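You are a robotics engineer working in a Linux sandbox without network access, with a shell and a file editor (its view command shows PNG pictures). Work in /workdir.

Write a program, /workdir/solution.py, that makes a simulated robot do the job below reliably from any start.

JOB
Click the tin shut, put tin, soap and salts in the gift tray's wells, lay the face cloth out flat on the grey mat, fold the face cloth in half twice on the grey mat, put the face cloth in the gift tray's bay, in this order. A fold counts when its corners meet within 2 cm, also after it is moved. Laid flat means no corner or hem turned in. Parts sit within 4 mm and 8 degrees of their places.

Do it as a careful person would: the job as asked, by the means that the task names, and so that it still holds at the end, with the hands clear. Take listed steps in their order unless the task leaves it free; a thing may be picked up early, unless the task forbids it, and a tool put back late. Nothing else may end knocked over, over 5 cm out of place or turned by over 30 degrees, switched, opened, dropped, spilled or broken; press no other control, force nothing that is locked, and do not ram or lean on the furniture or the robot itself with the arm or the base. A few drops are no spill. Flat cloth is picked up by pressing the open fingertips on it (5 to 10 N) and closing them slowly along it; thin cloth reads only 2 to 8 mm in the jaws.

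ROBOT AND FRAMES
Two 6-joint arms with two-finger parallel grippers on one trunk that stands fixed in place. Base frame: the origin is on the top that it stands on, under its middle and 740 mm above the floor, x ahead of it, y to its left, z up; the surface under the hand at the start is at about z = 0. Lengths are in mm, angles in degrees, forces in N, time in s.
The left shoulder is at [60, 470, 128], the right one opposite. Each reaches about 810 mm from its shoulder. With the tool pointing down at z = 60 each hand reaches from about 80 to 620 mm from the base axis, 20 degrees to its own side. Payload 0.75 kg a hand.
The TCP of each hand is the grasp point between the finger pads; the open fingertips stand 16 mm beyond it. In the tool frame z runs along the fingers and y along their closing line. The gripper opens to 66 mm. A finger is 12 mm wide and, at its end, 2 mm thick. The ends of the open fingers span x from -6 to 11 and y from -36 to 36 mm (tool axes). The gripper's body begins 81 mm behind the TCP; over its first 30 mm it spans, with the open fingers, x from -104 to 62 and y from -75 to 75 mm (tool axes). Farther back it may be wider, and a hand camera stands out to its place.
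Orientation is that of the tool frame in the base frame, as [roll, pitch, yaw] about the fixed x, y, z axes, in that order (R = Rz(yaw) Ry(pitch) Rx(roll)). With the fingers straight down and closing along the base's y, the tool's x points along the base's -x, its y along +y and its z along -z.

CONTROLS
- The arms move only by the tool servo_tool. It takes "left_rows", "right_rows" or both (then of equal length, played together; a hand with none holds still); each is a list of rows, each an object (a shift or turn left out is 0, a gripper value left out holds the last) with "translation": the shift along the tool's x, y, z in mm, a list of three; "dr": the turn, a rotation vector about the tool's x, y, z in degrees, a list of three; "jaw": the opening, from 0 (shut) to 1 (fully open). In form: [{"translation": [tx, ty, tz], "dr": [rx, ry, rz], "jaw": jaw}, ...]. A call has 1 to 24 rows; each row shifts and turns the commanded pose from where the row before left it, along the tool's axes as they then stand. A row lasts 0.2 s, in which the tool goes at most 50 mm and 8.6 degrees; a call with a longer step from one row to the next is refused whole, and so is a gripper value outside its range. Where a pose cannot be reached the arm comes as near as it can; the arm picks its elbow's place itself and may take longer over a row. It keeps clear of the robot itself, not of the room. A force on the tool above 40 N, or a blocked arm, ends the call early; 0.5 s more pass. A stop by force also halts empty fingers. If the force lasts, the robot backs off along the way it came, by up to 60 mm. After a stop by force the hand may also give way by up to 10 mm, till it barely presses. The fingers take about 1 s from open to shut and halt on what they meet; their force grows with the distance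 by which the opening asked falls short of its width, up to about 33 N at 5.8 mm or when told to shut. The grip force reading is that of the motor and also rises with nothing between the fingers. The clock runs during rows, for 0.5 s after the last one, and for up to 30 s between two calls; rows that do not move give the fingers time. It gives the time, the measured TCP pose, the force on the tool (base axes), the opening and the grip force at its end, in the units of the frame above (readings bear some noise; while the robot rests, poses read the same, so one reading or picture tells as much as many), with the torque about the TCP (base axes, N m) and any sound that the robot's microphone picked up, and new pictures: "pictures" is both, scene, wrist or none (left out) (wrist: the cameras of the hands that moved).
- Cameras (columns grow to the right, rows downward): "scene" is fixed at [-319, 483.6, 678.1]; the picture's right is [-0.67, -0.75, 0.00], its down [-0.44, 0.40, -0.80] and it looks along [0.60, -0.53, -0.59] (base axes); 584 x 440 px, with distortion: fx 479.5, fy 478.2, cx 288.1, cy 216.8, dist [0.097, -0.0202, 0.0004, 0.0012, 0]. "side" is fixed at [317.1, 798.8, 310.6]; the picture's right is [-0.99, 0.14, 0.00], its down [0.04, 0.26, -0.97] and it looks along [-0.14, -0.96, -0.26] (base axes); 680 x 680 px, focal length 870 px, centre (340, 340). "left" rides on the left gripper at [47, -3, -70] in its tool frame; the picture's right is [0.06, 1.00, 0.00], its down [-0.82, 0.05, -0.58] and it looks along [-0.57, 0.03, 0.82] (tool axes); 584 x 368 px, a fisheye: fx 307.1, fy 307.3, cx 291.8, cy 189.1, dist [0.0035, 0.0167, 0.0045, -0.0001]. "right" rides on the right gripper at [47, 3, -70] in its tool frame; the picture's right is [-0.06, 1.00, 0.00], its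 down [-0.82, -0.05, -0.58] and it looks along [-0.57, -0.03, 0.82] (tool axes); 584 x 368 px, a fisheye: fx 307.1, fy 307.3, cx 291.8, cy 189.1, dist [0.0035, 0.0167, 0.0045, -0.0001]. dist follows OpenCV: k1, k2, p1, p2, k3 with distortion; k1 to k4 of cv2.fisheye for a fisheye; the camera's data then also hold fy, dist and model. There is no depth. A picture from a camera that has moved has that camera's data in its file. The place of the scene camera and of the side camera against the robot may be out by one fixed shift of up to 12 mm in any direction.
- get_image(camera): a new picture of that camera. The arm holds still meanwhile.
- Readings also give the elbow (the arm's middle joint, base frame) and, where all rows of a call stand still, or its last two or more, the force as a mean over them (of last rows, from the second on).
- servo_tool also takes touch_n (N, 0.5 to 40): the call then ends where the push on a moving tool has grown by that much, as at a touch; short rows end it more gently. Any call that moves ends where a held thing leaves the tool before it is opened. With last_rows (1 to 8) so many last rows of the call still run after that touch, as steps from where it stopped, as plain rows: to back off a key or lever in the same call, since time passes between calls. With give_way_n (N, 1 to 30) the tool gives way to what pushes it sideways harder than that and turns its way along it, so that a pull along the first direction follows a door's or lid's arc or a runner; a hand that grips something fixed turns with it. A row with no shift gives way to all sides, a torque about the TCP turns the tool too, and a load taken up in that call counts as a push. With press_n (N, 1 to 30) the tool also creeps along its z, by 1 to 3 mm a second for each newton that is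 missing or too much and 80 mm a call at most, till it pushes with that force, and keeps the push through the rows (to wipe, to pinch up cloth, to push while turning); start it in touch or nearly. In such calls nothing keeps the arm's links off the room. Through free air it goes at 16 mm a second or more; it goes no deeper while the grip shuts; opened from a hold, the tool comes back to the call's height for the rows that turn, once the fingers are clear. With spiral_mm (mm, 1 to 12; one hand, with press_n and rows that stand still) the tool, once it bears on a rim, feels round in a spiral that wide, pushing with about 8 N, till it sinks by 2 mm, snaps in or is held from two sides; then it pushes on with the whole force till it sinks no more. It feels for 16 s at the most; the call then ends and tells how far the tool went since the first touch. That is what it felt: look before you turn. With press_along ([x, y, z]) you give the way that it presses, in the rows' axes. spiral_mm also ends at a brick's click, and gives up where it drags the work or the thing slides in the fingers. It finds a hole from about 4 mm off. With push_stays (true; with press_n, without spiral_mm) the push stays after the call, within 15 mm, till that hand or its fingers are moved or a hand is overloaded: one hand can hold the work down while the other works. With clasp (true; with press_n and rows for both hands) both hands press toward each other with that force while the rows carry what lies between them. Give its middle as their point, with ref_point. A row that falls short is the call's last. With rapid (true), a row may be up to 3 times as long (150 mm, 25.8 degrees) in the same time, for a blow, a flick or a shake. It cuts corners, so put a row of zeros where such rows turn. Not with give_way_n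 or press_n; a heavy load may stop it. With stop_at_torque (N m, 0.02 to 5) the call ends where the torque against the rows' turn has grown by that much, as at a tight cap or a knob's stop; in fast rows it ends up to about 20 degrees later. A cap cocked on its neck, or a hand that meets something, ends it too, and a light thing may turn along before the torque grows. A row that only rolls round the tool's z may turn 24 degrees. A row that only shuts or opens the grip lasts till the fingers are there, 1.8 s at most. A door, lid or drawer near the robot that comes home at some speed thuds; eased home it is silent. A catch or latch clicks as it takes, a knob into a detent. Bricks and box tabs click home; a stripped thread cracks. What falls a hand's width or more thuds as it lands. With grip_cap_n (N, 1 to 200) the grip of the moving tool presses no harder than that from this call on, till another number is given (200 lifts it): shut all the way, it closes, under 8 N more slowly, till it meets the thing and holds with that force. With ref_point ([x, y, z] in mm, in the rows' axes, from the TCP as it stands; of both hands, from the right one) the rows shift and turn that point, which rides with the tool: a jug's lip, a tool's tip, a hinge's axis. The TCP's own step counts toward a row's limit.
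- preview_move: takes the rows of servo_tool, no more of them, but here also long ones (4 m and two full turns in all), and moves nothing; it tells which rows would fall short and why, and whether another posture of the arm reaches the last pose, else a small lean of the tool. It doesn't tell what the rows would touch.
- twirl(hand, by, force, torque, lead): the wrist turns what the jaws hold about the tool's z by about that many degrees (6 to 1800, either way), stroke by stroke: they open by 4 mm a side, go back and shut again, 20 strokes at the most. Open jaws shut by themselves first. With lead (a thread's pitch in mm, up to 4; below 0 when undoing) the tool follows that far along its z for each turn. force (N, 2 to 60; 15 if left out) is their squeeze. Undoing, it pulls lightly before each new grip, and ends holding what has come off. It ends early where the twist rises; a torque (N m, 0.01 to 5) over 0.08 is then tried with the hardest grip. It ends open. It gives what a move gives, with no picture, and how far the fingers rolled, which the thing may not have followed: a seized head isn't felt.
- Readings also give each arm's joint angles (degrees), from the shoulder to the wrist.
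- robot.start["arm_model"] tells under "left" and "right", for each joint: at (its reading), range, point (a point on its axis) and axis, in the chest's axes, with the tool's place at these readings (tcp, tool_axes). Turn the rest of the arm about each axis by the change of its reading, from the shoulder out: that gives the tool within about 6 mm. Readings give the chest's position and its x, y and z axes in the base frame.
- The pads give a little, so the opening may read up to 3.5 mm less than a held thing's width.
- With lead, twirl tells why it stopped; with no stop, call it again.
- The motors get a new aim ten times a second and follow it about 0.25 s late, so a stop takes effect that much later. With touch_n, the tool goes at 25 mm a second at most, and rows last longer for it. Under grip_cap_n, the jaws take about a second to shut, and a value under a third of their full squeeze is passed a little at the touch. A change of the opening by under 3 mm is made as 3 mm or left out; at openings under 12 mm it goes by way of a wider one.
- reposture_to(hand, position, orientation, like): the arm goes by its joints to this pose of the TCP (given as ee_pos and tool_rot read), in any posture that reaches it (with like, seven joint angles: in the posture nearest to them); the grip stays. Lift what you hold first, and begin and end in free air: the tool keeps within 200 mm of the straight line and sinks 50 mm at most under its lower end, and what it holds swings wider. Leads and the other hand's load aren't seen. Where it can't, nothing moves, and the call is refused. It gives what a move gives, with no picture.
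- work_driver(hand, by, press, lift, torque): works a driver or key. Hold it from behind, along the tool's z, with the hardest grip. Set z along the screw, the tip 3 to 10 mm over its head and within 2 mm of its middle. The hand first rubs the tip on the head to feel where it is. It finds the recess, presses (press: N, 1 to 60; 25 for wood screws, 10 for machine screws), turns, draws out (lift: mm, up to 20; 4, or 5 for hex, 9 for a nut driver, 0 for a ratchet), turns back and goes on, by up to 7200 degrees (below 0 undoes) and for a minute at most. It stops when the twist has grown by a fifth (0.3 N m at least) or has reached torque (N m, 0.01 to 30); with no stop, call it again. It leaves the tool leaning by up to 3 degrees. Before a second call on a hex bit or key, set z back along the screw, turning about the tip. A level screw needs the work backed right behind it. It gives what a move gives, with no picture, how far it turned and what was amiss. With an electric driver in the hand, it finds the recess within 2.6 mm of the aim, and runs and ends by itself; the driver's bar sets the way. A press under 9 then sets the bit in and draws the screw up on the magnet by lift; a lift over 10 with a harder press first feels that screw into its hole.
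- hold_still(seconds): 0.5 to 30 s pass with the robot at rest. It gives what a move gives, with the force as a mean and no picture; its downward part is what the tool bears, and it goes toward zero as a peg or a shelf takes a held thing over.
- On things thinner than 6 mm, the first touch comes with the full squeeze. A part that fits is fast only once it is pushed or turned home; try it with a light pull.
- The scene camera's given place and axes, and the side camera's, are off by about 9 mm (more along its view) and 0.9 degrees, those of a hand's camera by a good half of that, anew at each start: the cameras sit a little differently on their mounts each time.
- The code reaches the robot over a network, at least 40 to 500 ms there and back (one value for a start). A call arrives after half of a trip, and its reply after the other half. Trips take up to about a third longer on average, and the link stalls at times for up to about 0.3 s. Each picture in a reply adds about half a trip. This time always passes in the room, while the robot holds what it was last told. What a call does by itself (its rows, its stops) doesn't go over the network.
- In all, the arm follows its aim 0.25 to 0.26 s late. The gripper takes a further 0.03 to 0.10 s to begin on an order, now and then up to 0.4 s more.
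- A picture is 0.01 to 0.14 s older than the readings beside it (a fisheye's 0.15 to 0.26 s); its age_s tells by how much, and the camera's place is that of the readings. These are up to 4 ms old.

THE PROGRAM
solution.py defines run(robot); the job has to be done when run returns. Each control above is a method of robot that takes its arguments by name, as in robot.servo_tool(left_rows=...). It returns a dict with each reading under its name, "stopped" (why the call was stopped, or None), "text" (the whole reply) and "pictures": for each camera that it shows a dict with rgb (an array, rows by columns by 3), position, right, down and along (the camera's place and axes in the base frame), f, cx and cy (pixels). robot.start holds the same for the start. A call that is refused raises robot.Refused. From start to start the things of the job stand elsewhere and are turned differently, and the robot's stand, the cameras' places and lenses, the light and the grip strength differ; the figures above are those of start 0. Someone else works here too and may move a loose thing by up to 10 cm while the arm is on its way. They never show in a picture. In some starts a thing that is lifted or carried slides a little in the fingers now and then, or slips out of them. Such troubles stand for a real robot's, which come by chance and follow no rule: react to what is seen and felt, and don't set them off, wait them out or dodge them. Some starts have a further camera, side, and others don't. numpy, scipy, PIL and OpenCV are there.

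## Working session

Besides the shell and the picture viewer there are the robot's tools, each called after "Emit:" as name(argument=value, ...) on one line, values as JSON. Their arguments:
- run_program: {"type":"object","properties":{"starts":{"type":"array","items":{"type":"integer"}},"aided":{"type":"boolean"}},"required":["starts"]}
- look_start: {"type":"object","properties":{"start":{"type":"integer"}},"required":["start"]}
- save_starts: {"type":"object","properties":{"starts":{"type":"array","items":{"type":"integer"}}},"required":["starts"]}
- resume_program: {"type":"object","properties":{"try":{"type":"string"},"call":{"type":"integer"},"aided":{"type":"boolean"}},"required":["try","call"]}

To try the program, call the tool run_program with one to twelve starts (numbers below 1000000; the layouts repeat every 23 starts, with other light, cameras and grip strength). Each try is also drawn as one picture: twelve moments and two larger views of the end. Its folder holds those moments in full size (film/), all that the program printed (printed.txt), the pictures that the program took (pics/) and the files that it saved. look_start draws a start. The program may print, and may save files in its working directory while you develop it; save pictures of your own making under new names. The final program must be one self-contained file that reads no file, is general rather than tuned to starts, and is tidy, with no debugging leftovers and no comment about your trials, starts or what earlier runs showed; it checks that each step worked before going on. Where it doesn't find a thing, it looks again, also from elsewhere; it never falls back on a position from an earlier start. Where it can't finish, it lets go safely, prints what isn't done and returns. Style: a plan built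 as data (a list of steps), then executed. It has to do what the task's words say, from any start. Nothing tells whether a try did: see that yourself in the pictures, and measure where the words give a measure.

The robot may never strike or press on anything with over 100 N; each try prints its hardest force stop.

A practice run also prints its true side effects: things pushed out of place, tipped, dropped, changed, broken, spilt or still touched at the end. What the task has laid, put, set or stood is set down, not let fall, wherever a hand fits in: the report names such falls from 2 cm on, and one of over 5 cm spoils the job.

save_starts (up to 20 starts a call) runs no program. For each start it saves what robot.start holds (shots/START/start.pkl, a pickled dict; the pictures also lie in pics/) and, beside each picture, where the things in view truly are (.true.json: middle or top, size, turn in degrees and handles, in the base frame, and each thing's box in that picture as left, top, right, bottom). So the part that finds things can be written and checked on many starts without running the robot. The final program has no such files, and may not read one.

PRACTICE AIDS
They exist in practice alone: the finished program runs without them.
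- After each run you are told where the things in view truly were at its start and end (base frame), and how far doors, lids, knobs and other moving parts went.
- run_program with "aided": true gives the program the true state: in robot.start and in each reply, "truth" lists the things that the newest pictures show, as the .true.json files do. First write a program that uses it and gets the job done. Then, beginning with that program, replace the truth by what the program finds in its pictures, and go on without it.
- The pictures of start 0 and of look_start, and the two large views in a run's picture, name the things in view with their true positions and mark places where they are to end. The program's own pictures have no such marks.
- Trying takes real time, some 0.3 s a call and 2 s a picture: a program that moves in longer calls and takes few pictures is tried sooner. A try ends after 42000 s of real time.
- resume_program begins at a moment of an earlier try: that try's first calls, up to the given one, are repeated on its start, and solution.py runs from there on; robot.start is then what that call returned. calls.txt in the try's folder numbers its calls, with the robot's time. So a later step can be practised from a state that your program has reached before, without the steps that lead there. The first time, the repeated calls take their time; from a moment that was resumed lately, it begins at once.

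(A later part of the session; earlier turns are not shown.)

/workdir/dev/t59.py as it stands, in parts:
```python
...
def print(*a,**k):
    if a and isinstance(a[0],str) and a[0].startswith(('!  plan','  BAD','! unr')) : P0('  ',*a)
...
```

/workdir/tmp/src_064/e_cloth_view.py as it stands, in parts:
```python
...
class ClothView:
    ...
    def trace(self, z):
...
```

```bash
cd /workdir; cat dev/rp.py | head -60; python3 - <<'E'
import cv2,glob,numpy as np
fs=sorted(glob.glob('runs/067_start218/pics/*_left.png'))
i=[k for k,f in enumerate(fs) if '/127_' in f or '/126_' in f or '/128_' in f]
print([f.split('/')[-1][:3] for f in fs])
E
grep -n "" runs/067_start218/calls.txt | sed -n 112,135p | cut -c1-100
```

```text
exec(open('/workdir/dev/lib.py').read()); exec(open('/workdir/dev/snap.py').read())
import ast,re
def marks(d):
    n=0; M=[]; last=None
    for l in open(d+'/trace.txt'):
        if l.startswith('#'): n=int(l.split()[0][1:])
        if l.startswith('   true'):
            a,b=l[8:].split(' way '); w,o=b.split(' o '); last=(np.array(ast.literal_eval(a),float)+.5*np.sign(np.array(ast.literal_eval(a))),np.array(ast.literal_eval(w)),ast.literal_eval(o.strip()))
        if l.startswith('!'): M.append((l[1:].split()[0],n,l[1:].strip(),last))
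    return M
def state(run,s,L,n,cam,tag='8'):
    i=next(i for i in range(n,-1,-1) if cam in (L[i]['out'].get('pictures') or {}) and 'left_ee_pos' in L[i]['out'])
    return restore(FakeRobot(L[i]['out']),run,s,tag)
def dots(im,c,P,col,r=3):
    for p in c.pixels(np.array(P,float)): cv2.circle(im,tuple(np.round(p).astype(int).tolist()),r,col,1)
['000', '002', '003', '005', '006', '008', '026', '027', '029', '030', '032', '033', '038', '039', '041', '057', '058', '063', '064', '074', '075', '077', '081', '082', '085', '086', '088', '092', '093', '099', '101', '106', '108', '109', '110', '115', '116', '125', '126', '127', '132', '133', '134', '140', '141', '142', '147', '148', '149', '155', '156', '157', '161', '163', '164', '169', '171', '172', '176', '177', '178', '184', '185', '186', '191', '192', '193', '198', '200', '201', '205', '206', '207']
112:112 272.6 s servo_tool
113:113 274.4 s servo_tool
114:114 276.2 s servo_tool
115:115 277.2 s servo_tool
116:116 278.3 s servo_tool
117:117 279.9 s servo_tool
118:118 283.6 s servo_tool
119:119 287.7 s servo_tool
120:120 289.2 s servo_tool
121:121 290.2 s servo_tool
122:122 292.1 s servo_tool
123:123 293.5 s servo_tool
124:124 297.2 s servo_tool
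125:125 301.0 s servo_tool
126:126 302.8 s servo_tool
127:127 304.6 s servo_tool
128:128 305.6 s servo_tool
129:129 306.7 s servo_tool
130:130 308.3 s servo_tool
131:131 312.0 s servo_tool
132:132 316.3 s servo_tool
133:133 317.9 s servo_tool
134:134 318.9 s servo_tool
135:135 320.5 s servo_tool
```

```bash
cd /workdir; python3 - <<'E'
import cv2,glob,numpy as np
ims=[cv2.imread('runs/067_start218/pics/%s_left.png'%k) for k in ('106','108','109','110','125','126')]
im=np.vstack([np.hstack(ims[i:i+2]) for i in (0,2,4)])
cv2.imwrite('tmp/m1.png',im)
E
cat src/c_edges.py | sed -n 1,229p
```

```text
# ---------------------------------------------------------------- known shapes in pictures

def line_edge(start, end, spacing):
    """Points along a line, each with the normal to its right: rows of x, y, nx, ny."""
    start, end = np.asarray(start, float), np.asarray(end, float)
    count = max(2, round(norm(end - start) / spacing))
    points = start + (end - start) * ((np.arange(count) + 0.5) / count)[:, None]
    return np.c_[points, np.tile(-across(unit(end - start)), (count, 1))]


def box_corners(centre, size):
    return np.asarray(centre, float) + np.array([[-1, -1], [1, -1], [1, 1], [-1, 1]]) * np.asarray(size) / 2


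def box_edge(centre, size, spacing):
    corners = box_corners(centre, size)
    return np.vstack([line_edge(a, b, spacing)[1:-1] for a, b in zip(corners, np.roll(corners, -1, 0))])


def ring_edge(centre, radius, spacing):
    angles = np.linspace(0, 2 * np.pi, round(2 * np.pi * radius / spacing), endpoint=False)
    normals = np.c_[np.cos(angles), np.sin(angles)]
    return np.c_[np.asarray(centre) + radius * normals, normals]


def brightness(rgb):
    return 100 * np.log(rgb[..., :2].astype(np.float32).mean(2) + 15)


def warmth(rgb):
    rgb = rgb.astype(np.float32)
    return 300 * (rgb[..., 0] - rgb[..., 2]) / (rgb.sum(2) + 20)


def clear_mask(rgb, margin=4, surely=False):
    """Where a picture shows the scene, clear of the picture's border and of the robot's dark parts."""
    smooth = cv2.GaussianBlur(rgb, (0, 0), 1.2).astype(np.float32)
    top = smooth.max(2)
    dark = (top < 0.4 * np.percentile(top, 90)) & (smooth[..., 0] - smooth[..., 2] < 6 + 0.22 * top)
    robot = cv2.morphologyEx((dark > surely).astype(np.uint8), cv2.MORPH_OPEN, np.ones((7, 7), np.uint8))
    return ndimage.binary_erosion(np.pad(robot == 0, 1), np.ones((3, 3)), margin)[1:-1, 1:-1]


def pinkness(rgb):
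    """About 0.4 on the face cloth, 0 on grey and below 0 on wood; made up for where red is overexposed."""
    red, green, blue = np.moveaxis(np.log(cv2.GaussianBlur(rgb.astype(np.float32), (0, 0), 0.8) + 8), -1, 0)
    overexposed = np.clip((np.exp(red) - 246) / 12, 0, 1)
    return np.minimum(red - 2 * green + blue, 1.5 * (red - blue)) * (1 + 2 * overexposed)


def cloth_mask(rgb):
    """The face cloth's pixels."""
    pink = (pinkness(rgb) > 0.18) & (rgb[..., 0] > 0.3 * np.percentile(rgb[..., 0], 90))
    return ndimage.binary_opening(pink, np.ones((2, 2)))


def hull_mask(pixels, shape):
    hull = cv2.convexHull(np.round(8 * pixels).astype(np.int32, order="C"))
    return cv2.fillConvexPoly(np.zeros(shape, np.uint8), hull, 1, shift=3) > 0


def cover(camera, points):
    """The pixels that the convex solid of these points covers."""
    return hull_mask(camera.pixels(points), camera.rgb.shape[:2])


def box_mask(camera, place, size, height, margin):
    """The pixels that a box standing at `place` covers."""
    corners = box_corners((0, 0), np.asarray(size) + 2 * margin)
    rim = np.vstack([line_edge(a, b, 10) for a, b in zip(corners, np.roll(corners, -1, 0))])
    mask = np.zeros(camera.rgb.shape[:2], np.uint8)
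    for z in (0, height):
        cv2.fillPoly(mask, [np.round(camera.pixels(carry(place, raised(rim, z)))).astype(np.int32)], 1)
    return mask > 0


def sample(image, pixels, order=1):
    return ndimage.map_coordinates(image, [pixels[..., 1], pixels[..., 0]], order=order)


def feel_edges(signal, clear, pixels, normals, reach):
    """For each pixel the steepest rise of the signal along its normal: the place and a weight."""
    steps = np.arange(-reach - 1, reach + 1.01, 0.5)
    line = pixels[:, None] + steps[None, :, None] * normals[:, None]
    values = np.mean([sample(signal, line + side * across(normals)[:, None]) for side in (-1.5, 0, 1.5)], 0)
    rise = (values[:, 2:] - values[:, :-2]) * sample(clear.astype(np.uint8), line, 0)[:, 1:-1]
    best, index = rise[:, 1:-1].argmax(1) + 1, np.arange(len(pixels))
    before, peak, after = (rise[index, best + k] for k in (-1, 0, 1))
    good = (peak >= np.maximum(before, after)) & (peak > 1.2) & (before * after > 0)
    offset = steps[best + 1] + 0.25 * np.clip((before - after) / (before - 2 * peak + after - 1e-9), -1, 1)
    return pixels + offset[:, None] * normals, good * np.clip(peak / 6, 0, 1)


def picture_normals(project, points, normals, tangents):
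    """Pixels of edge points and the edges' normals in the picture."""
    pixels = project(points)
    sideways = across(unit(project(points + 0.3 * tangents) - pixels))
    return pixels, sideways * np.sign(((project(points + 0.3 * normals) - pixels) * sideways).sum(1))[:, None]


class Fit:
    """A shape's frame in camera axes, with how sure it is and how much of the shape agreed."""

    def __init__(self, local, information, agreed, share):
        self.local, self.information, self.agreed, self.share = local, information, agreed, share


class Edges:
    """Points on a thing's edges in its own frame; a picture's signal rises along their normals."""

    def __init__(self, points, normals, tangents, signal):
        self.points, self.normals, self.tangents, self.signal = points, normals, tangents, signal

    def fit(self, camera, place, reach=12, clear=None, flat=False):
        """Refine the thing's frame `place` against the picture: freely, or `flat` along the table."""
        signal = cv2.GaussianBlur(self.signal(camera.rgb), (0, 0), 0.7)
        clear = clear_mask(camera.rgb) if clear is None else clear
        first, step = inverse(camera.place) @ place, np.zeros(6)
        slack = np.array([15, 15, 15, 3, 3, 3]) * reach / 12

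        def local(step):
            return first @ flat_frame(step[0], step[1], step[5]) if flat else nudge(step) @ first

        def project(points, step):
            return camera.project(carry(local(step), points))

        for span in [span for span in (24, 12, 12, 8, 5, 3, 2, 2) if span <= reach]:
            pixels, normals = picture_normals(lambda p: project(p, step), self.points, self.normals, self.tangents)
            found, weights = feel_edges(signal, clear, pixels, normals, span)
            solved = least_squares(
                lambda s: np.r_[weights * ((project(self.points, s) - found) * normals).sum(1), s / slack],
                step, loss="cauchy", f_scale=span / 5, max_nfev=15)
            step = solved.x
        misses = np.abs(((project(self.points, step) - found) * normals).sum(1))
        agreed = int(((weights > 0.25) & (misses < 0.7)).sum())
        in_view = sample(clear.astype(np.uint8), pixels, 0).sum()
        return Fit(local(step), solved.jac[:-6].T @ solved.jac[:-6], agreed, agreed / max(in_view, 1))


def finger_edges(gap):
    """The outlines of both fingers' ends, in the tool frame."""
    points, normals, tangents = [], [], []
    for side in (-1, 1):
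        for start, end, normal, shares in (
                ((-1.75, 0, 15.2), (-8.6, 0, -25), (-1, 0, 0), np.linspace(0.12, 1, 12)),
                ((-1.75, 0, 15.2), (8.6, 0, 15.2), (0, 0, 1), np.linspace(0.2, 0.8, 7)),
                ((8.8, -0.5, 15.2), (18.9, 10.4, -25), (1, 0, 0), np.linspace(0.12, 1, 12))):
            start, end = ((np.array(point) + [0, gap / 2, 0]) * [1, side, 1] for point in (start, end))
            points += list(start + (end - start) * shares[:, None])
            normals += [normal] * len(shares)
            tangents += [unit(end - start)] * len(shares)
    return Edges(np.array(points), np.array(normals, float), np.array(tangents),
                 lambda rgb: rgb.max(2).astype(np.float32))


class Outline(Edges):
    """The edges of a flat thing that lies on the table, at height z."""

    def __init__(self, edges, z, signal, period):
        super().__init__(raised(edges, z), raised(edges[:, 2:], 0), raised(across(edges[:, 2:]), 0), signal)
        self.edges, self.z, self.period = edges, z, period

    def search(self, camera, clear, count=3):
        """The likeliest frames of the thing on the table, from a plan view of the picture."""
        plan = PlanView((250, 0), (900, 1200), 3.0)
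        clear = plan.draw(camera, clear.astype(np.float32), self.z) > 0.99
        signal = plan.draw(camera, cv2.GaussianBlur(self.signal(camera.rgb), (0, 0), 0.9), self.z)
        slope = np.stack([cv2.Sobel(signal, cv2.CV_32F, *order) / 8 for order in ((1, 0), (0, 1))], -1)
        slope *= (ndimage.binary_erosion(clear) / np.maximum(norm(slope), 8))[..., None]
        rises = [cv2.GaussianBlur(cv2.dilate(np.maximum(slope @ heading(30 * k).astype(np.float32), 0) ** 3,
                                             np.ones((3, 3))), (0, 0), 1.0) for k in range(12)]
        rises = np.pad([rise - cv2.GaussianBlur(rise, (0, 0), 8) for rise in rises], ((0, 0), (90, 90), (90, 90)))
        rows, columns = clear.shape
        found = []
        for yaw in np.arange(0, self.period, 3.0):
            spin = turn([0, 0, yaw])[:2, :2]
            cells = np.round(self.edges[::2, :2] @ spin.T / plan.cell).astype(int) + 90
            normals = self.edges[::2, 2:] @ spin.T
            bins = np.round(np.degrees(np.arctan2(normals[:, 1], normals[:, 0])) / 30).astype(int) % 12
            score = sum(rises[k, y:y + rows:2, x:x + columns:2] for k, (x, y) in zip(bins, cells))
            row, column = np.unravel_index(score.argmax(), score.shape)
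            found.append((score.max(), *plan.point((2 * column, 2 * row)), yaw))
        chosen = []
        for _, x, y, yaw in sorted(found, reverse=True):
            if all(abs(wrap(yaw - other[2], self.period)) > 12 for other in chosen):
                chosen.append((x, y, yaw))
        return [flat_frame(*best) for best in chosen[:count]]

    def find(self, camera, clear):
        """The best fit anywhere in the picture."""
        return max((self.fit(camera, place, 12, clear) for place in self.search(camera, clear)),
                   key=lambda fit: fit.agreed)

    def trusts(self, fit, part=0.3):
        """Whether the edges in view agree, and are at least that part of the whole outline."""
        return fit.share > 0.62 and fit.agreed > part * len(self.edges)


class PlanView:
    """A grid on the table: columns run along the base's x, rows along its y."""

    def __init__(self, centre, size, cell):
        self.cell = cell
        self.corner = np.asarray(centre[:2], float) - np.asarray(size) / 2
        columns, rows = (np.arange(round(length / cell)) for length in size)
        self.grid = self.point(np.stack(np.meshgrid(columns, rows), -1))

    def point(self, cells):
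        return self.corner + np.asarray(cells, float) * self.cell

    def cells(self, points):
        return (np.asarray(points, float)[..., :2] - self.corner) / self.cell

    def draw(self, camera, image, z):
        pixels = camera.pixels(raised(self.grid, z)).astype(np.float32)
        return cv2.remap(image, pixels[..., 0], pixels[..., 1], cv2.INTER_LINEAR)


TRAY_SIZE, TRAY_TOP, BAY_FLOOR = (220, 300), 24.0, 6.0
BAY_CENTRE, BAY_SIZE = (0, -41), (208, 206)
TIN_WELL, SOAP_WELL, SALTS_WELL = (-67, 106), (7, 106), (76, 106)
MAT_SIZE = (380, 360)

TRAY = Outline(np.vstack([box_edge(BAY_CENTRE, BAY_SIZE, 5), box_edge((0, 0), TRAY_SIZE, 8) * [1, 1, -1, -1],
                          ring_edge(TIN_WELL, 26, 4), box_edge(SOAP_WELL, (43, 63), 4),
                          ring_edge(SALTS_WELL, 13.2, 4)]), TRAY_TOP, brightness, 360)
MAT = Outline(box_edge((0, 0), MAT_SIZE, 6), 0.0, warmth, 180)
```

View /workdir/tmp/m1.png

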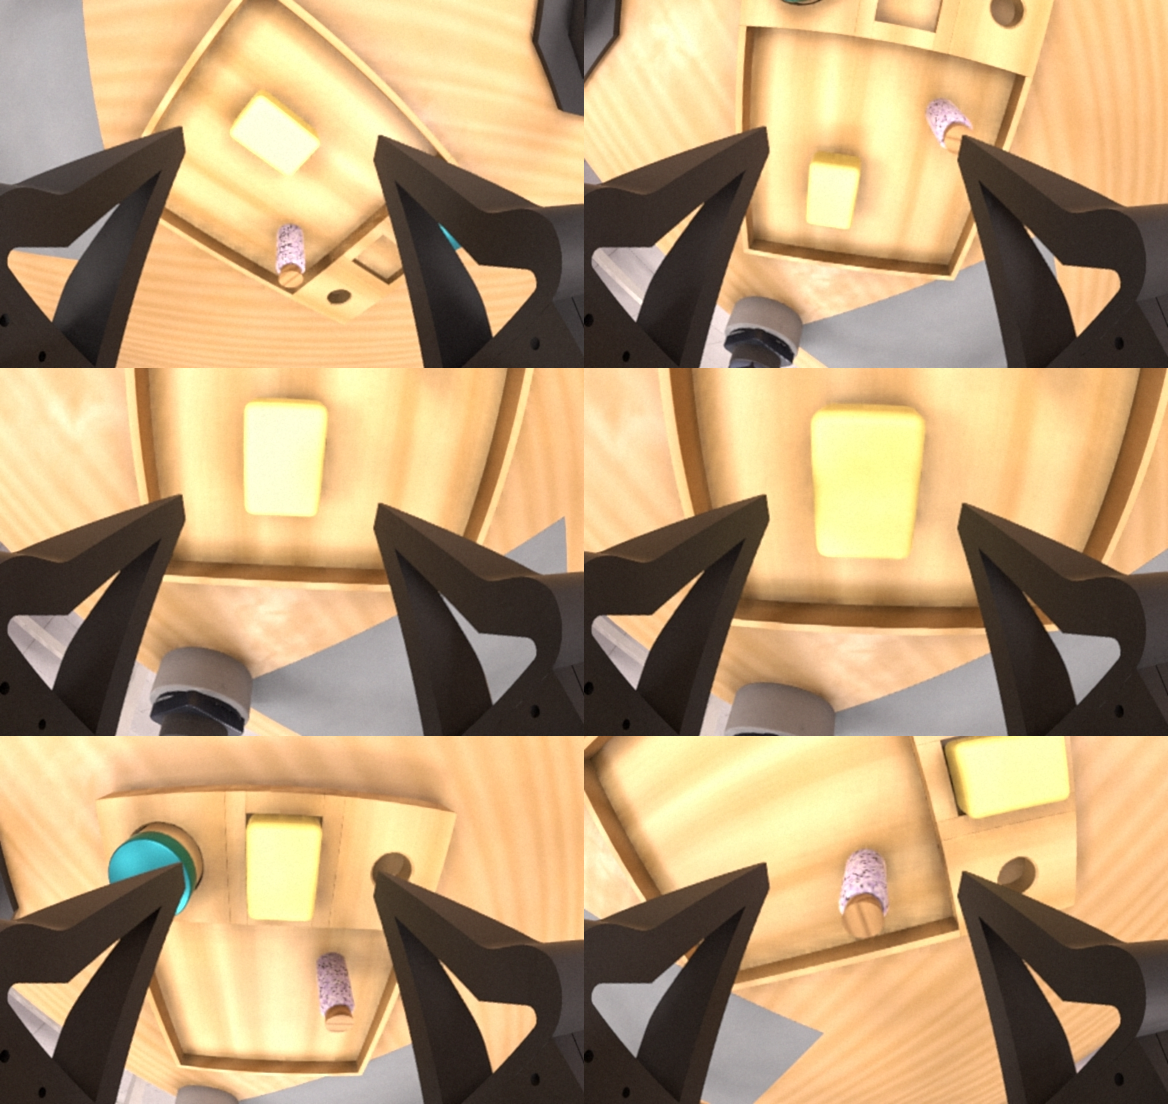

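```bash
cd /workdir; python3 - <<'E'
import cv2,glob,numpy as np
ims=[cv2.imread('runs/067_start218/pics/%s_left.png'%k) for k in ('132','133','147','148')]
im=np.vstack([np.hstack(ims[i:i+2]) for i in (0,2)])
cv2.imwrite('tmp/m1.png',im)
E
python3 - <<'E'
import glob,re
# tray scores in the picture over the seat (the line after 'in jaws' that is followed by tray)
import collections
rows=[]
for d in sorted(glob.glob('/workdir/runs/06[5-7]_*'))+sorted(glob.glob('/workdir/runs/051_*')):
    L=open(d+'/trace.txt').read().split('\n')
    out=[]
    for i,l in enumerate(L):
        if l.startswith('   in jaws') and L[i+1].startswith('   tray'):
            j=i+1
            while L[j+1].startswith('   tray'): j+=1
            out.append(l.split()[-1][:2]+':'+' '.join(L[j].split()[1:]).replace('[ ','[')+('*' if j>i+1 else ''))
    print(d[-8:],' | '.join(o for o in out if o[:2] in('23','24','38','39')))
E
```

```text
start161 38:55 0.50 [-0.1 -0.6] | 23:57 0.68 [-0.5 -0.4]
start163 39:55 0.47 [-0.6 0.7]*
start164 39:56 0.65 [-0.5 -0.5] | 23:54 0.87 [-0.4 0. ]
start165 39:57 0.58 [-5.6 1.6] | 23:51 0.73 [-2.2 1.3]
start166 39:94 0.55 [-1.3 -1.3] | 23:149 0.85 [0.3 -0.1]
start167 39:58 0.60 [0.7 -0.6] | 23:41 0.64 [0.7 -0.7]
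start169 39:84 0.58 [-0.9 -0.6] | 23:91 0.79 [-0.4 0.3]
start171 39:109 0.54 [-0.1 0.4] | 23:31 0.48 [-1.4 -0.2]
start174 39:51 0.69 [0.4 0.3] | 39:34 0.57 [-0.4 -0.7] | 39:51 0.64 [0. 0.6] | 23:29 0.66 [-1.5 0.4]
start175 38:49 0.50 [-0.5 -0.5] | 23:76 0.93 [0. -0.]
start178 39:45 0.65 [-0.4 1. ] | 23:41 0.72 [-0.5 1. ]
start180 39:95 0.61 [-1.5 -0.6] | 23:84 0.87 [0.2 0. ]
start163 39:58 0.45 [-0.5 0.4] | 23:18 0.42 [-0.4 -0.2]*
start185 38:59 0.32 [0.1 -0.8] | 23:131 0.75 [-0. -0.5]
start189 38:104 0.51 [-2.3 -0.6] | 23:164 0.89 [-0.3 -0.5]
start190 39:33 0.52 [1. 0.5] | 39:26 0.46 [-0.1 0.3] | 39:25 0.44 [-0.1 -0. ] | 39:24 0.41 [0.1 -0.2] | 39:33 0.47 [1.1 -1.2] | 39:37 0.51 [0.1 -0. ] | 23:41 0.73 [0.7 -0.1] | 23:37 0.69 [0.3 -0.2]
start191 38:53 0.69 [-0.9 -0.7] | 23:36 0.72 [-0.2 0.5]
start192 39:69 0.73 [-0.2 -0.3] | 23:113 0.86 [0.1 0. ]
start194 39:99 0.56 [-0.7 1. ] | 23:27 0.44 [0.3 -0. ]*
start195 39:54 0.44 [-1.6 0.7] | 23:54 0.65 [-1.4 1.4] | 23:50 0.60 [0.5 0.6] | 23:52 0.67 [-0.3 -0.9] | 23:53 0.66 [-0.5 0.5]
start197 39:52 0.36 [-0.5 0.1] | 23:29 0.25 [-0.5 0.1]*
start199 39:97 0.64 [-0.8 0.5] | 23:77 0.78 [-0.3 0.4]
start200 39:34 0.55 [-1.7 0. ] | 23:51 0.88 [-0.4 -0.2]
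start202 39:45 0.44 [-1. 0.4] | 23:70 0.57 [1. -0.2]
start207 39:49 0.68 [-0.3 0. ] | 23:42 0.68 [0.4 0.2]
start208 39:72 0.62 [-0.9 -0.4] | 23:110 0.79 [0.3 0.2]
start209 39:62 0.40 [-1. 1.6] | 23:26 0.30 [0.2 -0.7]*
start210 39:67 0.63 [-1.8 -1.4] | 23:67 0.94 [-0.8 -0. ]
start211 38:48 0.48 [-5.5 1.6] | 23:52 0.75 [-2.3 -0.2] | 23:49 0.75 [-0.5 -0.4]
start212 39:48 0.51 [-1.6 -1.5] | 23:110 0.81 [-0.5 -0.8]
start213 39:48 0.60 [0.2 0. ] | 39:49 0.58 [0.3 -0.2] | 39:57 0.63 [0. -0.1] | 23:41 0.65 [0.5 -0.5]
start214 39:35 0.49 [-1. -0.9] | 23:33 0.66 [-0.7 0.1]
start216 39:46 0.66 [-0.5 -2. ] | 23:46 0.92 [-0.2 0. ]
start217 39:68 0.56 [-1. 0.2] | 39:75 0.64 [0.2 0.2] | 23:27 0.56 [-0.4 0.1]
start218 38:88 0.36 [-1.5 1. ] | 38:96 0.38 [-0.7 3.2] | 23:19 0.37 [-2.8 1.9]* | 23:19 0.34 [-2.5 2.5]* | 23:36 0.15 [265.4 124.4]* | 23:20 0.35 [-2.2 2.2]* | 23:16 0.29 [-3.1 2.7]* | 23:18 0.33 [-2.6 2.5]*
start219 39:45 0.54 [-2.1 0.1] | 23:52 0.87 [-0.9 0.3]
start101 38:35 0.50 [-0.1 -0.6] | 23:41 0.82 [-0.5 -0.5]
start104 39:70 0.66 [-1. 0.3] | 23:61 0.86 [-0.5 0.3]
start106 38:48 0.42 [-1.3 -1. ] | 23:77 0.87 [0.3 0.2]
start107 39:31 0.23 [-0.1 0.4]* | 23:40 0.28 [-0.4 0.8]*
start109 39:47 0.69 [-0.3 1.2] | 23:63 0.84 [0.4 0.4]
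_start74 39:73 0.44 [-1.6 -1.2] | 23:140 0.83 [-0.4 -0.2]
_start75 39:43 0.52 [1.5 0.8] | 23:34 0.56 [0.5 -0.4]
_start88 39:34 0.27 [-0.1 -0.2]* | 39:33 0.31 [0.1 0.1]* | 39:31 0.24 [1.2 0.7]* | 23:64 0.74 [0.3 -0.1]
_start93 39:75 0.46 [-0.1 -0.4] | 23:122 0.73 [0.3 -0. ]
_start94 39:111 0.58 [-0.4 0.9] | 23:41 0.54 [-0.1 -0.5]
_start96 39:44 0.59 [-3.2 1.8] | 23:49 0.72 [-1.6 -0.5]
_start99 39:46 0.61 [-0.9 -1. ] | 23:35 0.56 [0.3 -0.2]
```

View /workdir/tmp/m1.png

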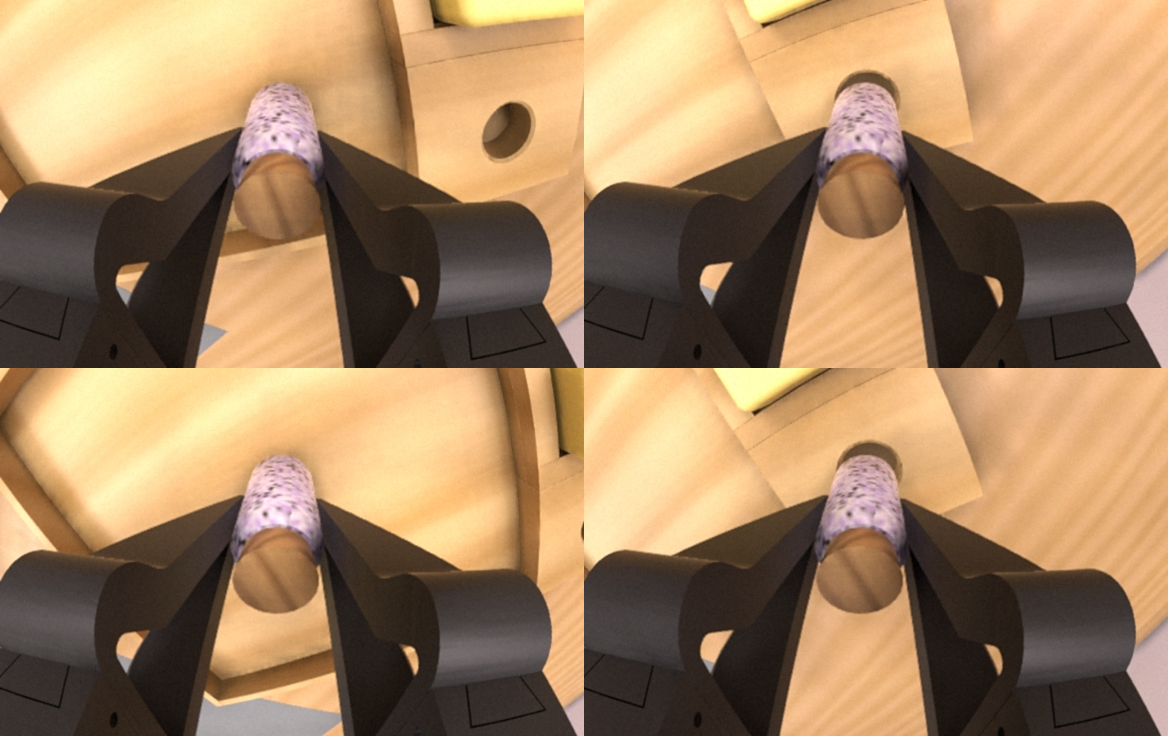

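```bash
cd /workdir; cat dev/tell.py; cat dev/t48.py; cat dev/t49.py; grep -n "def across" -A4 src/a_base.py; cat dev/e26.py; cat dev/w.py
```

```text
def corners_now(rig,cam='side'):
    r=rig.robot
    o=r.get_image(camera=cam if cam in r.start['pictures'] else 'scene'); t=truth(o,'face cloth')
    if t is None: t=truth(r.get_image(camera='scene'),'face cloth')
    return t
def tell(F,way=None):
    t=corners_now(F.world.rig)
    if t is None: return 'unseen'
    C=np.array(t['own_corners']); print('   cloth',C.astype(int).tolist(),t['lies_open'],t['top_z'])
    D=norm(C[:,None,:2]-C[None,:,:2]); o=t['lies_open']
    if D.max()<120:
        a=np.array([0,1.]) if way is None else way; Q=(C[:,:2]-C[:,:2].mean(0))@np.array([a,-across(a)]).T
        return '<4:%.0f al%s ac%s z%s top%.0f>'%(D.max(),Q[:,0].round().astype(int),Q[:,1].round().astype(int),C[:,2].astype(int),t['top_z'])
    if max(D[1,2],D[0,3])<60: return '<2: %s %s>'%((C[2]-C[1]).astype(int),(C[3]-C[0]).astype(int))
    return '<%.2f %s>'%(o,norm(C-np.roll(C,-1,0)).round().astype(int))
import sys,re,glob,numpy as np
np.set_printoptions(suppress=True,linewidth=200,precision=1)
def q(l): return np.array([[int(x) for x in m] for m in re.findall(r'(-?\d+),(-?\d+),(-?\d+)',l)[:4]],float)
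def four(l):
    m=re.search(r'<4:(\d+) al\[(.*?)\] ac\[(.*?)\] z\[(.*?)\]',l)
    return None if not m else (int(m[1]),np.array([m[k].split() for k in(2,3,4)],float).T)
f=lambda v:' '.join('%3.0f'%x for x in np.ravel(v))
def desc(Q): return '%s |%s |%s'%(f((Q[0]-Q[1])[:2]),f((Q[2]-Q[3])[:2]),f((Q[:2].mean(0)-Q[2:].mean(0))[:2]))
import os; TAGS=os.environ.get('T','bay').split(',')
print('start variant         | fold1 R(s,x) L(s,x) | max c0-c1 | c2-c3 | mov-lie  z0 || bay max ...'); R=[]
for run in sys.argv[1:]:
  for d in sorted(glob.glob('/workdir/runs/%03d_*'%int(run)),key=lambda d:int(d.split('start')[1])):
    T=[l[1:].strip() for l in open(d+'/trace.txt') if l.startswith('!')]; g=lambda t:[l for l in T if l.startswith(t)]
    row='%3s %-16s'%(d.split('start')[1],' '.join(g('V')[0].split()[2:]) if g('V') else '')
    D=[l for l in g('done') if not four(l)]
    if D: Q=q(D[-1]); a,b=Q[1]-Q[0],Q[2]-Q[3]; row+='|'+f([a[1],a[0],b[1],b[0]])
    else: row+='|'+' '*15
    for tag in (g('wiped') or g('done'),*(g(t) for t in TAGS)):
        if tag and four(tag[-1]): m,Q=four(tag[-1]); row+=' ||%3d: %s z%2d'%(m,desc(Q),Q[0,2])
    print(row,*g('trouble'),*g('could'))
import sys,re,glob,numpy as np
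exec(open('/workdir/dev/t48.py').read().split('import os')[0])
print('start | mat al | mat ac | took gap z | hang z | laid gap z | d_al | d_ac')
for run in sys.argv[1:]:
  for d in sorted(glob.glob('/workdir/runs/%03d_*'%int(run)),key=lambda d:int(d.split('start')[1])):
    T=[l[1:].strip() for l in open(d+'/trace.txt') if l.startswith('!')]; g=lambda t:[l for l in T if l.startswith(t)]
    try:
        st=g('stack')[-1]; Q=q(st); Q[:,:2]-=Q[:,:2].mean(0); tk=four(g('took')[-1])[1]; h=four(g('hang')[-1])[1]; la=four(g('laid')[-1])[1]; m,fr=four((g('free') or g('bay'))[-1])
    except Exception as e: continue
    D=np.linalg.norm(Q[:,None,:2]-Q[None,:,:2],axis=-1).max()
    print('%3s %s %2.0f>%2d|%s|%s|%4s%s|%s|%4s%s|%s|%s'%(d.split('start')[1],st.split(']')[0][7:].split()[3:4],D,m,f(Q[:,0]),f(Q[:,1]),g('took')[-1].split()[1],f(tk[:,2]),f(h[:,2]-h[:,2].min()),g('laid')[-1].split()[1],f(la[:,2]),f(fr[:,0]-Q[:,0]),f(fr[:,1]-Q[:,1])))
83:def across(vector):
84-    """The vector turned left by a right angle."""
85-    vector = np.asarray(vector, float)
86-    return np.stack([-vector[..., 1], vector[..., 0]], -1)
87-

def op(F,name,kind='d',inset=31,depth=52,swing=13,force=6,gap=66,hang=0,low=0,pin=0,endz=13):
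    hands,arm,W=F.hands,F.left,F.world; rig=hands.rig
    sq=Sheet(F.view.outline); C=trueC(F); K=np.roll(sq.corners,2-int(norm(sq.corners-C[:,:2].mean(0)).argmin()),0)
    way=unit(K[2]-K[3]+K[1]-K[0]); i,j,k={'d':(2,3,1),'b':(2,1,3),'f':(1,0,2)}[kind]; nl=K[i]; legs=unit(K[[j,k]]-nl)
    along=legs[0]; inward=across(along)*np.sign(across(along)@legs[1]); g=nl+along*inset+inward*(depth-gap/2); grip=None
    for tilt,flip in product(sorted(range(-28,29,4),key=abs),(0,180)):
        p=swung(stance(g,0,arm.facing(g,bearing(along)+flip),along*tilt),inward*swing)
        if grip is None and hands.fits(arm,p) and hands.fits(arm,shifted(p,up=60)): grip=p
    if grip is None: raise Trouble('no grip')
    W.park(F.right); W.travel(arm,shifted(grip,up=60),jaw=gap,rest=2,pictures='wrist')
    seen=hands.close_view(arm,2.5*LAYER).corner_near(nl,legs*70); mid=sq.middle-grip[:2]-inward*15
    print('!  op',name,grip.round(),None if seen is None else (seen-nl).round(1),tell(F,way))
    if seen is not None: grip=shifted(grip,seen-nl)
    d=inward if inset>50 else unit(legs.sum(0)); k=(100 if inset>50 else 146)/165
    if pin:
        for up in (23,14): rig.go(arm,shifted(grip,up=up),speed=70,rest=0)
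        rig.play({arm:[None]*7+[shifted(grip,inward*pin*s,14) for s in (.2,.4,.6,.8,1,1)]},press_n=force,press_along=unit(-tool_frame(grip)[2,:3]).tolist(),jaw=gap*np.r_[np.ones(7),.8,.6,.4,.2,0,0])
        if not hands.holds([arm]): raise Trouble('not caught')
    else: hands.pinch({arm:grip},14,force,gap)
    rig.robot.get_image(camera='left'); print('!  took',arm.gap,(arm.pose()-grip)[:3].round(),tell(F,way))
    goal=np.array([228 if kind!='f' else 215,min(-105,F.tray_edge()-95)]); end=shifted(grip,goal-mid-grip[:2],endz)
    if low:
        here=np.r_[arm.pose()[:2],grip[2:]]; back=shifted(here,-d*25)
        path=[hands.reach(arm,p) for p in (shifted(here,up=25),shifted(here,up=low),shifted(back,up=low),shifted(back,up=endz))]; hands.carry({arm:path},70)
    else:
        up=[hands.reach(arm,shifted(grip,d*r*k,z*k)) for r,z in ((3,45),(25,110),(70,180),(90,240))]
        path=[hands.reach(arm,swung(shifted(end,d*r*k,z*k),-inward*hang*s)) for r,z,s in ((150,230,1),(150,165,1),(135,130,1),(90,85,0.7),(45,40,0.35),(16,10,0.2),(0,0,0.15))]
        hands.carry({arm:up+path},90)
    print('!  laid',arm.gap,tell(F,way))
    rig.stay([arm],5,jaw=gap); hands.rise([arm]); rig.robot.get_image(camera='left'); r=tell(F,way); print('!  free',r)
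    F.find(np.array(corners_now(rig)['centre'][:2],float),3*LAYER,0.65)
    return r.startswith('<4') and int(r[3:].split()[0])<45
OPS=[('base',{}),('low',dict(low=40)),('swing22',dict(swing=22)),('force12',dict(force=12)),('pin',dict(pin=26)),('force3',dict(force=3)),('far',dict(kind='f',inset=60,depth=52,hang=0)),('inset42',dict(inset=42)),('inset21',dict(inset=21))]
def run(robot):
    W=World(Rig(robot)); steps=plan(W); n=variant(); F=steps[6].action.__self__; print('! V',n)
    try:
        for k in (0,5,6,7,8):
            if k>6: snap(F,str(k))
            steps[k].action()
        snap(F,'9')
        for m in range(5):
            name,v=OPS[(n+m*2)%len(OPS)]
            if not op(F,name,**v): break
    except Trouble as e: print('! trouble',e)
    clear_hands(W)
ECHO=0

def trueC(F):
    t=corners_now(F.world.rig); return np.array(t['own_corners'],float) if t else np.zeros((4,3))
def uv(F,way,o=None):
    C=trueC(F); Q=(C[:,:2]-(C[:,:2].mean(0) if o is None else o))@np.array([way,-across(way)]).T
    print('   true',C.astype(int).tolist(),'way',np.round(way,4).tolist(),'o',None if o is None else np.round(o,1).tolist())
    return ' '.join('%d,%d,%d'%(round(a),round(b),round(z)) for (a,b),z in zip(Q,C[:,2]))
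def variant():
    import fcntl
    with open('/workdir/tmp/count.txt','a+') as f:
        fcntl.flock(f,fcntl.LOCK_EX); f.seek(0); n=len(f.read()); f.write('x')
    return n
```

```bash
cd /workdir; cat src/a_base.py | sed -n 1,291p
```

```text
"""Pack the gift tray: shut the tin, fill the wells, then lay out, fold and pack the face cloth.

Both arms are first calibrated on the tray and the mat, as their own cameras see them. The left hand
handles the small parts. The cloth is rubbed flat, folded by turning its hems over, and carried by its
four corners.
"""

import copy
import math
from collections import namedtuple
from functools import partial
from itertools import islice, product

import cv2
import numpy as np
from scipy import ndimage
from scipy.optimize import least_squares
from scipy.spatial.transform import Rotation


class Trouble(Exception):
    """A step that could not be done."""


# ---------------------------------------------------------------- geometry

def turn(vector):
    """Rotation matrix of a rotation vector in degrees."""
    return cv2.Rodrigues(np.radians(np.asarray(vector, float)))[0]


def turn_of(matrix):
    return np.degrees(Rotation.from_matrix(matrix).as_rotvec())


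def frame(position, rotation=None):
    matrix = np.eye(4)
    matrix[:3, 3] = position
    if rotation is not None:
        matrix[:3, :3] = rotation
    return matrix


def flat_frame(x, y, yaw, z=0.0):
    return frame([x, y, z], turn([0, 0, yaw]))


def nudge(step):
    """The frame of a shift and a rotation vector, six numbers."""
    return frame(step[:3], turn(step[3:]))


def inverse(matrix):
    return frame(-matrix[:3, :3].T @ matrix[:3, 3], matrix[:3, :3].T)


def carry(matrix, points):
    return np.asarray(points, float) @ matrix[:3, :3].T + matrix[:3, 3]


def raised(points, z):
    points = np.asarray(points, float)[..., :2]
    return np.concatenate([points, np.full(points.shape[:-1] + (1,), float(z))], -1)


def norm(vector):
    return np.linalg.norm(vector, axis=-1)


def unit(vector):
    vector = np.asarray(vector, float)
    return vector / (norm(vector)[..., None] + 1e-12)


def bearing(vector):
    return math.degrees(math.atan2(vector[1], vector[0]))


def heading(angle):
    return np.array([math.cos(math.radians(angle)), math.sin(math.radians(angle))])


def across(vector):
    """The vector turned left by a right angle."""
    vector = np.asarray(vector, float)
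    return np.stack([-vector[..., 1], vector[..., 0]], -1)


def wrap(angle, period=360.0):
    return (angle + period / 2) % period - period / 2


def distance_to_leg(point, start, end):
    way = end - start
    return norm(start + way * np.clip((point - start) @ way / (way @ way + 1e-9), 0, 1) - point)


def outside_box(points, centre, size):
    """How far points lie outside a box; below 0 inside it."""
    return (np.abs(points[..., :2] - np.asarray(centre)) - np.asarray(size) / 2).max(-1)


# ---------------------------------------------------------------- cameras

class Camera:
    """A picture with its lens; `place` takes camera axes to the base frame."""

    def __init__(self, picture):
        axes = np.array([picture["right"], picture["down"], picture["along"]], float).T
        self.rgb = np.asarray(picture["rgb"])
        self.place = frame(picture["position"], Rotation.from_matrix(axes).as_matrix())
        self.focal = np.array([picture["f"], picture.get("fy", picture["f"])], float)
        self.centre = np.array([picture["cx"], picture["cy"]], float)
        self.dist = np.array(picture.get("dist", np.zeros(5)), float)
        self.fisheye = picture.get("model") == "fisheye"

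    def _stretch(self, angle):
        k, square = self.dist, angle * angle
        return 1 + square * (k[0] + square * (k[1] + square * (k[2] + square * k[3])))

    def project(self, local):
        """Pixels of points given in camera axes."""
        if self.fisheye:
            radius = np.hypot(local[..., 0], local[..., 1]) + 1e-9
            angle = np.arctan2(radius, local[..., 2])
            flat = local[..., :2] * (angle * self._stretch(angle) / radius)[..., None]
        else:
            k, depth = self.dist, np.maximum(local[..., 2], 1e-3)
            x, y = local[..., 0] / depth, local[..., 1] / depth
            square = np.minimum(x * x + y * y, 2.0)
            gain = 1 + square * (k[0] + square * (k[1] + square * k[4]))
            flat = np.stack([x * gain + 2 * k[2] * x * y + k[3] * (square + 2 * x * x),
                             y * gain + k[2] * (square + 2 * y * y) + 2 * k[3] * x * y], -1)
        return flat * self.focal + self.centre

    def pixels(self, points):
        return self.project(carry(inverse(self.place), points))

    def rays(self, pixels):
        """Unit rays of pixels, in camera axes."""
        pixels = np.asarray(pixels, float)
        flat = (pixels - self.centre) / self.focal
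        if self.fisheye:
            radius = norm(flat) + 1e-9
            angle = radius
            for _ in range(8):
                angle = radius / self._stretch(angle)
            return np.concatenate([flat * (np.sin(angle) / radius)[..., None], np.cos(angle)[..., None]], -1)
        rays = raised(flat, 1)
        for _ in range(6):
            rays[..., :2] += (pixels - self.project(rays)) / self.focal
        return unit(rays)

    def on_plane(self, pixels, z):
        """Where the pixels' rays meet the level plane at height z."""
        rays = self.rays(pixels) @ self.place[:3, :3].T
        return self.place[:3, 3] + rays * ((z - self.place[2, 3]) / np.minimum(rays[..., 2], -1e-3))[..., None]


# ---------------------------------------------------------------- arms

DOWN = np.diag([-1.0, 1.0, -1.0])
TIP = np.array([3.5, 0.0, 15.5])
FULL_GAP = 66.0
JOINTS = [0, 1, 3, 4, 5, 6]
JOINT_LAG = np.array([0.1, 0.52, 0.35, 0.07, 0.1, 0.06])


def stance(point, z, yaw, lean=(0.0, 0.0)):
    """A hand's pose: the point between the fingertips, the way its camera faces, and
    the level vector (degrees) by which the fingers point away from straight down."""
    return np.array([point[0], point[1], z, yaw, lean[0], lean[1]], float)


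def tool_frame(pose):
    rotation = turn([pose[5], -pose[4], 0]) @ turn([0, 0, pose[3]]) @ DOWN
    return frame(pose[:3] - rotation @ TIP, rotation)


def stance_of(tool, near):
    """The pose of a tool frame, with the equivalent of its yaw that is nearest to `near`."""
    fingers = tool[:3, 2]
    lean = unit(fingers[:2]) * math.degrees(math.atan2(norm(fingers[:2]), -fingers[2]))
    upright = turn([lean[1], -lean[0], 0]).T @ tool[:3, :3]
    tip = carry(tool, TIP)
    return stance(tip, tip[2], near + wrap(bearing(-upright[:, 0]) - near), lean)


def swung(pose, lean):
    """The pose with the fingers swung about their tips by a further lean."""
    rotation = turn([lean[1], -lean[0], 0]) @ tool_frame(pose)[:3, :3]
    return stance_of(frame(pose[:3] - rotation @ TIP, rotation), pose[3])


def shifted(pose, shift=(0.0, 0.0), up=0.0):
    return pose + np.array([shift[0], shift[1], up, 0, 0, 0])


class Arm:
    """One arm's kinematics, its readings and the joint offsets found by calibration."""

    def __init__(self, side, start):
        model = start["arm_model"][side]
        chest = frame(start["chest position"], np.array(start["chest axes"], float).T)
        self.side = side
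        self.zero = np.array(model["at"], float)[JOINTS]
        self.limits = np.array(model["range"], float)[JOINTS]
        self.points = carry(chest, np.array(model["point"])[JOINTS])
        self.axes = unit(np.array(model["axis"], float)[JOINTS]) @ chest[:3, :3].T
        self.home = chest @ frame(model["tcp"], Rotation.from_matrix(np.array(model["tool_axes"]).T).as_matrix())
        self.base = self.points[0, :2]
        self.span = norm(self.points[2] - self.points[1]) + norm(self.points[4] - self.points[2])
        self.hand_length = norm(self.home[:3, 3] - self.points[4])
        self.offsets = np.zeros(6)
        self.update(start)
        self.given_mount = inverse(self.read) @ Camera(start["pictures"][side]).place
        self.mount = self.given_mount
        self.goal = self.pose()
        self.aimed, self.drift = self.joints, np.zeros(6)

    def update(self, reply):
        side = self.side
        rotation = Rotation.from_euler("xyz", reply[side + "_tool_rot"], degrees=True).as_matrix()
        self.read = frame(reply[side + "_ee_pos"], rotation)
        self.joints = np.array(reply[side + "_joint angles"], float)[JOINTS]
        self.force = np.array(reply[side + "_ft_force"], float)
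        self.gap = float(reply[side + "_finger_gap"])
        self.grip = float(reply[side + "_grasp_force"])

    def chain(self, joints):
        """The tool's frame and each joint's axis and point at these joint angles."""
        moved, axes, points = np.eye(4), [], []
        for axis, point, angle in zip(self.axes, self.points, joints - self.zero):
            axes.append(moved[:3, :3] @ axis)
            points.append(carry(moved, point))
            rotation = turn(axis * angle)
            moved = moved @ frame(point - rotation @ point, rotation)
        return moved @ self.home, np.array(axes), np.array(points)

    def tool(self, joints):
        return self.chain(joints)[0]

    def solve(self, target, joints):
        """Joint angles for a tool frame, starting from `joints`, and the miss in mm."""
        for _ in range(40):
            now, axes, points = self.chain(joints)
            miss = np.r_[target[:3, 3] - now[:3, 3], 200 * np.radians(turn_of(target[:3, :3] @ now[:3, :3].T))]
            if norm(miss) < 0.02:
                break
            slope = np.r_[np.cross(axes, now[:3, 3] - points).T, 200 * axes.T]
            step = np.degrees(np.linalg.solve(slope.T @ slope + 25 * np.eye(6), slope.T @ miss))
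            joints = np.clip(joints + step * min(1.0, 20 / np.abs(step).max()), *self.limits.T)
        return joints, norm(miss)

    def correction(self, joints, offsets=None):
        """Takes a frame on the hand from where it is read to where it truly is."""
        offsets = self.offsets if offsets is None else offsets
        return self.tool(joints + offsets) @ inverse(self.tool(joints))

    def true_tool(self):
        return self.correction(self.joints) @ self.read

    def outward(self, point):
        """Bearing of a point from the arm's base."""
        return bearing(np.asarray(point[:2]) - self.base)

    def facing(self, point, yaw, period=360.0):
        """The equivalent of `yaw` that turns the wrist least at that point."""
        ahead = self.outward(point)
        return ahead + wrap(yaw - ahead, period)

    def pose(self):
        tool = self.true_tool()
        return stance_of(tool, self.outward(carry(tool, TIP)))

    def posture(self, pose):
        """Joint angles for a pose, elbow up and wrist unflipped, and the miss in mm."""
        joints = self.zero.copy()
        swing = self.outward(pose) - self.outward(self.home[:3, 3])
        joints[0] += swing * self.axes[0, 2]
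        joints[5] += (pose[3] - swing - bearing(-self.home[:3, 0])) * self.axes[5, 2]
        return self.solve(tool_frame(pose), np.clip(joints, *self.limits.T))

    def reaches(self, pose):
        """Whether the pose is within reach, with room at the joints' ends."""
        wrist = carry(tool_frame(pose), [0, 0, -self.hand_length])
        if norm(wrist - self.points[1]) > self.span - 12 or abs(pose[3] - self.outward(pose)) > 175:
            return False
        joints, miss = self.posture(pose)
        room = np.minimum(joints - self.limits[:, 0], self.limits[:, 1] - joints)
        return bool(miss < 0.5 and room.min() > 6 and joints[4] > 12)
```

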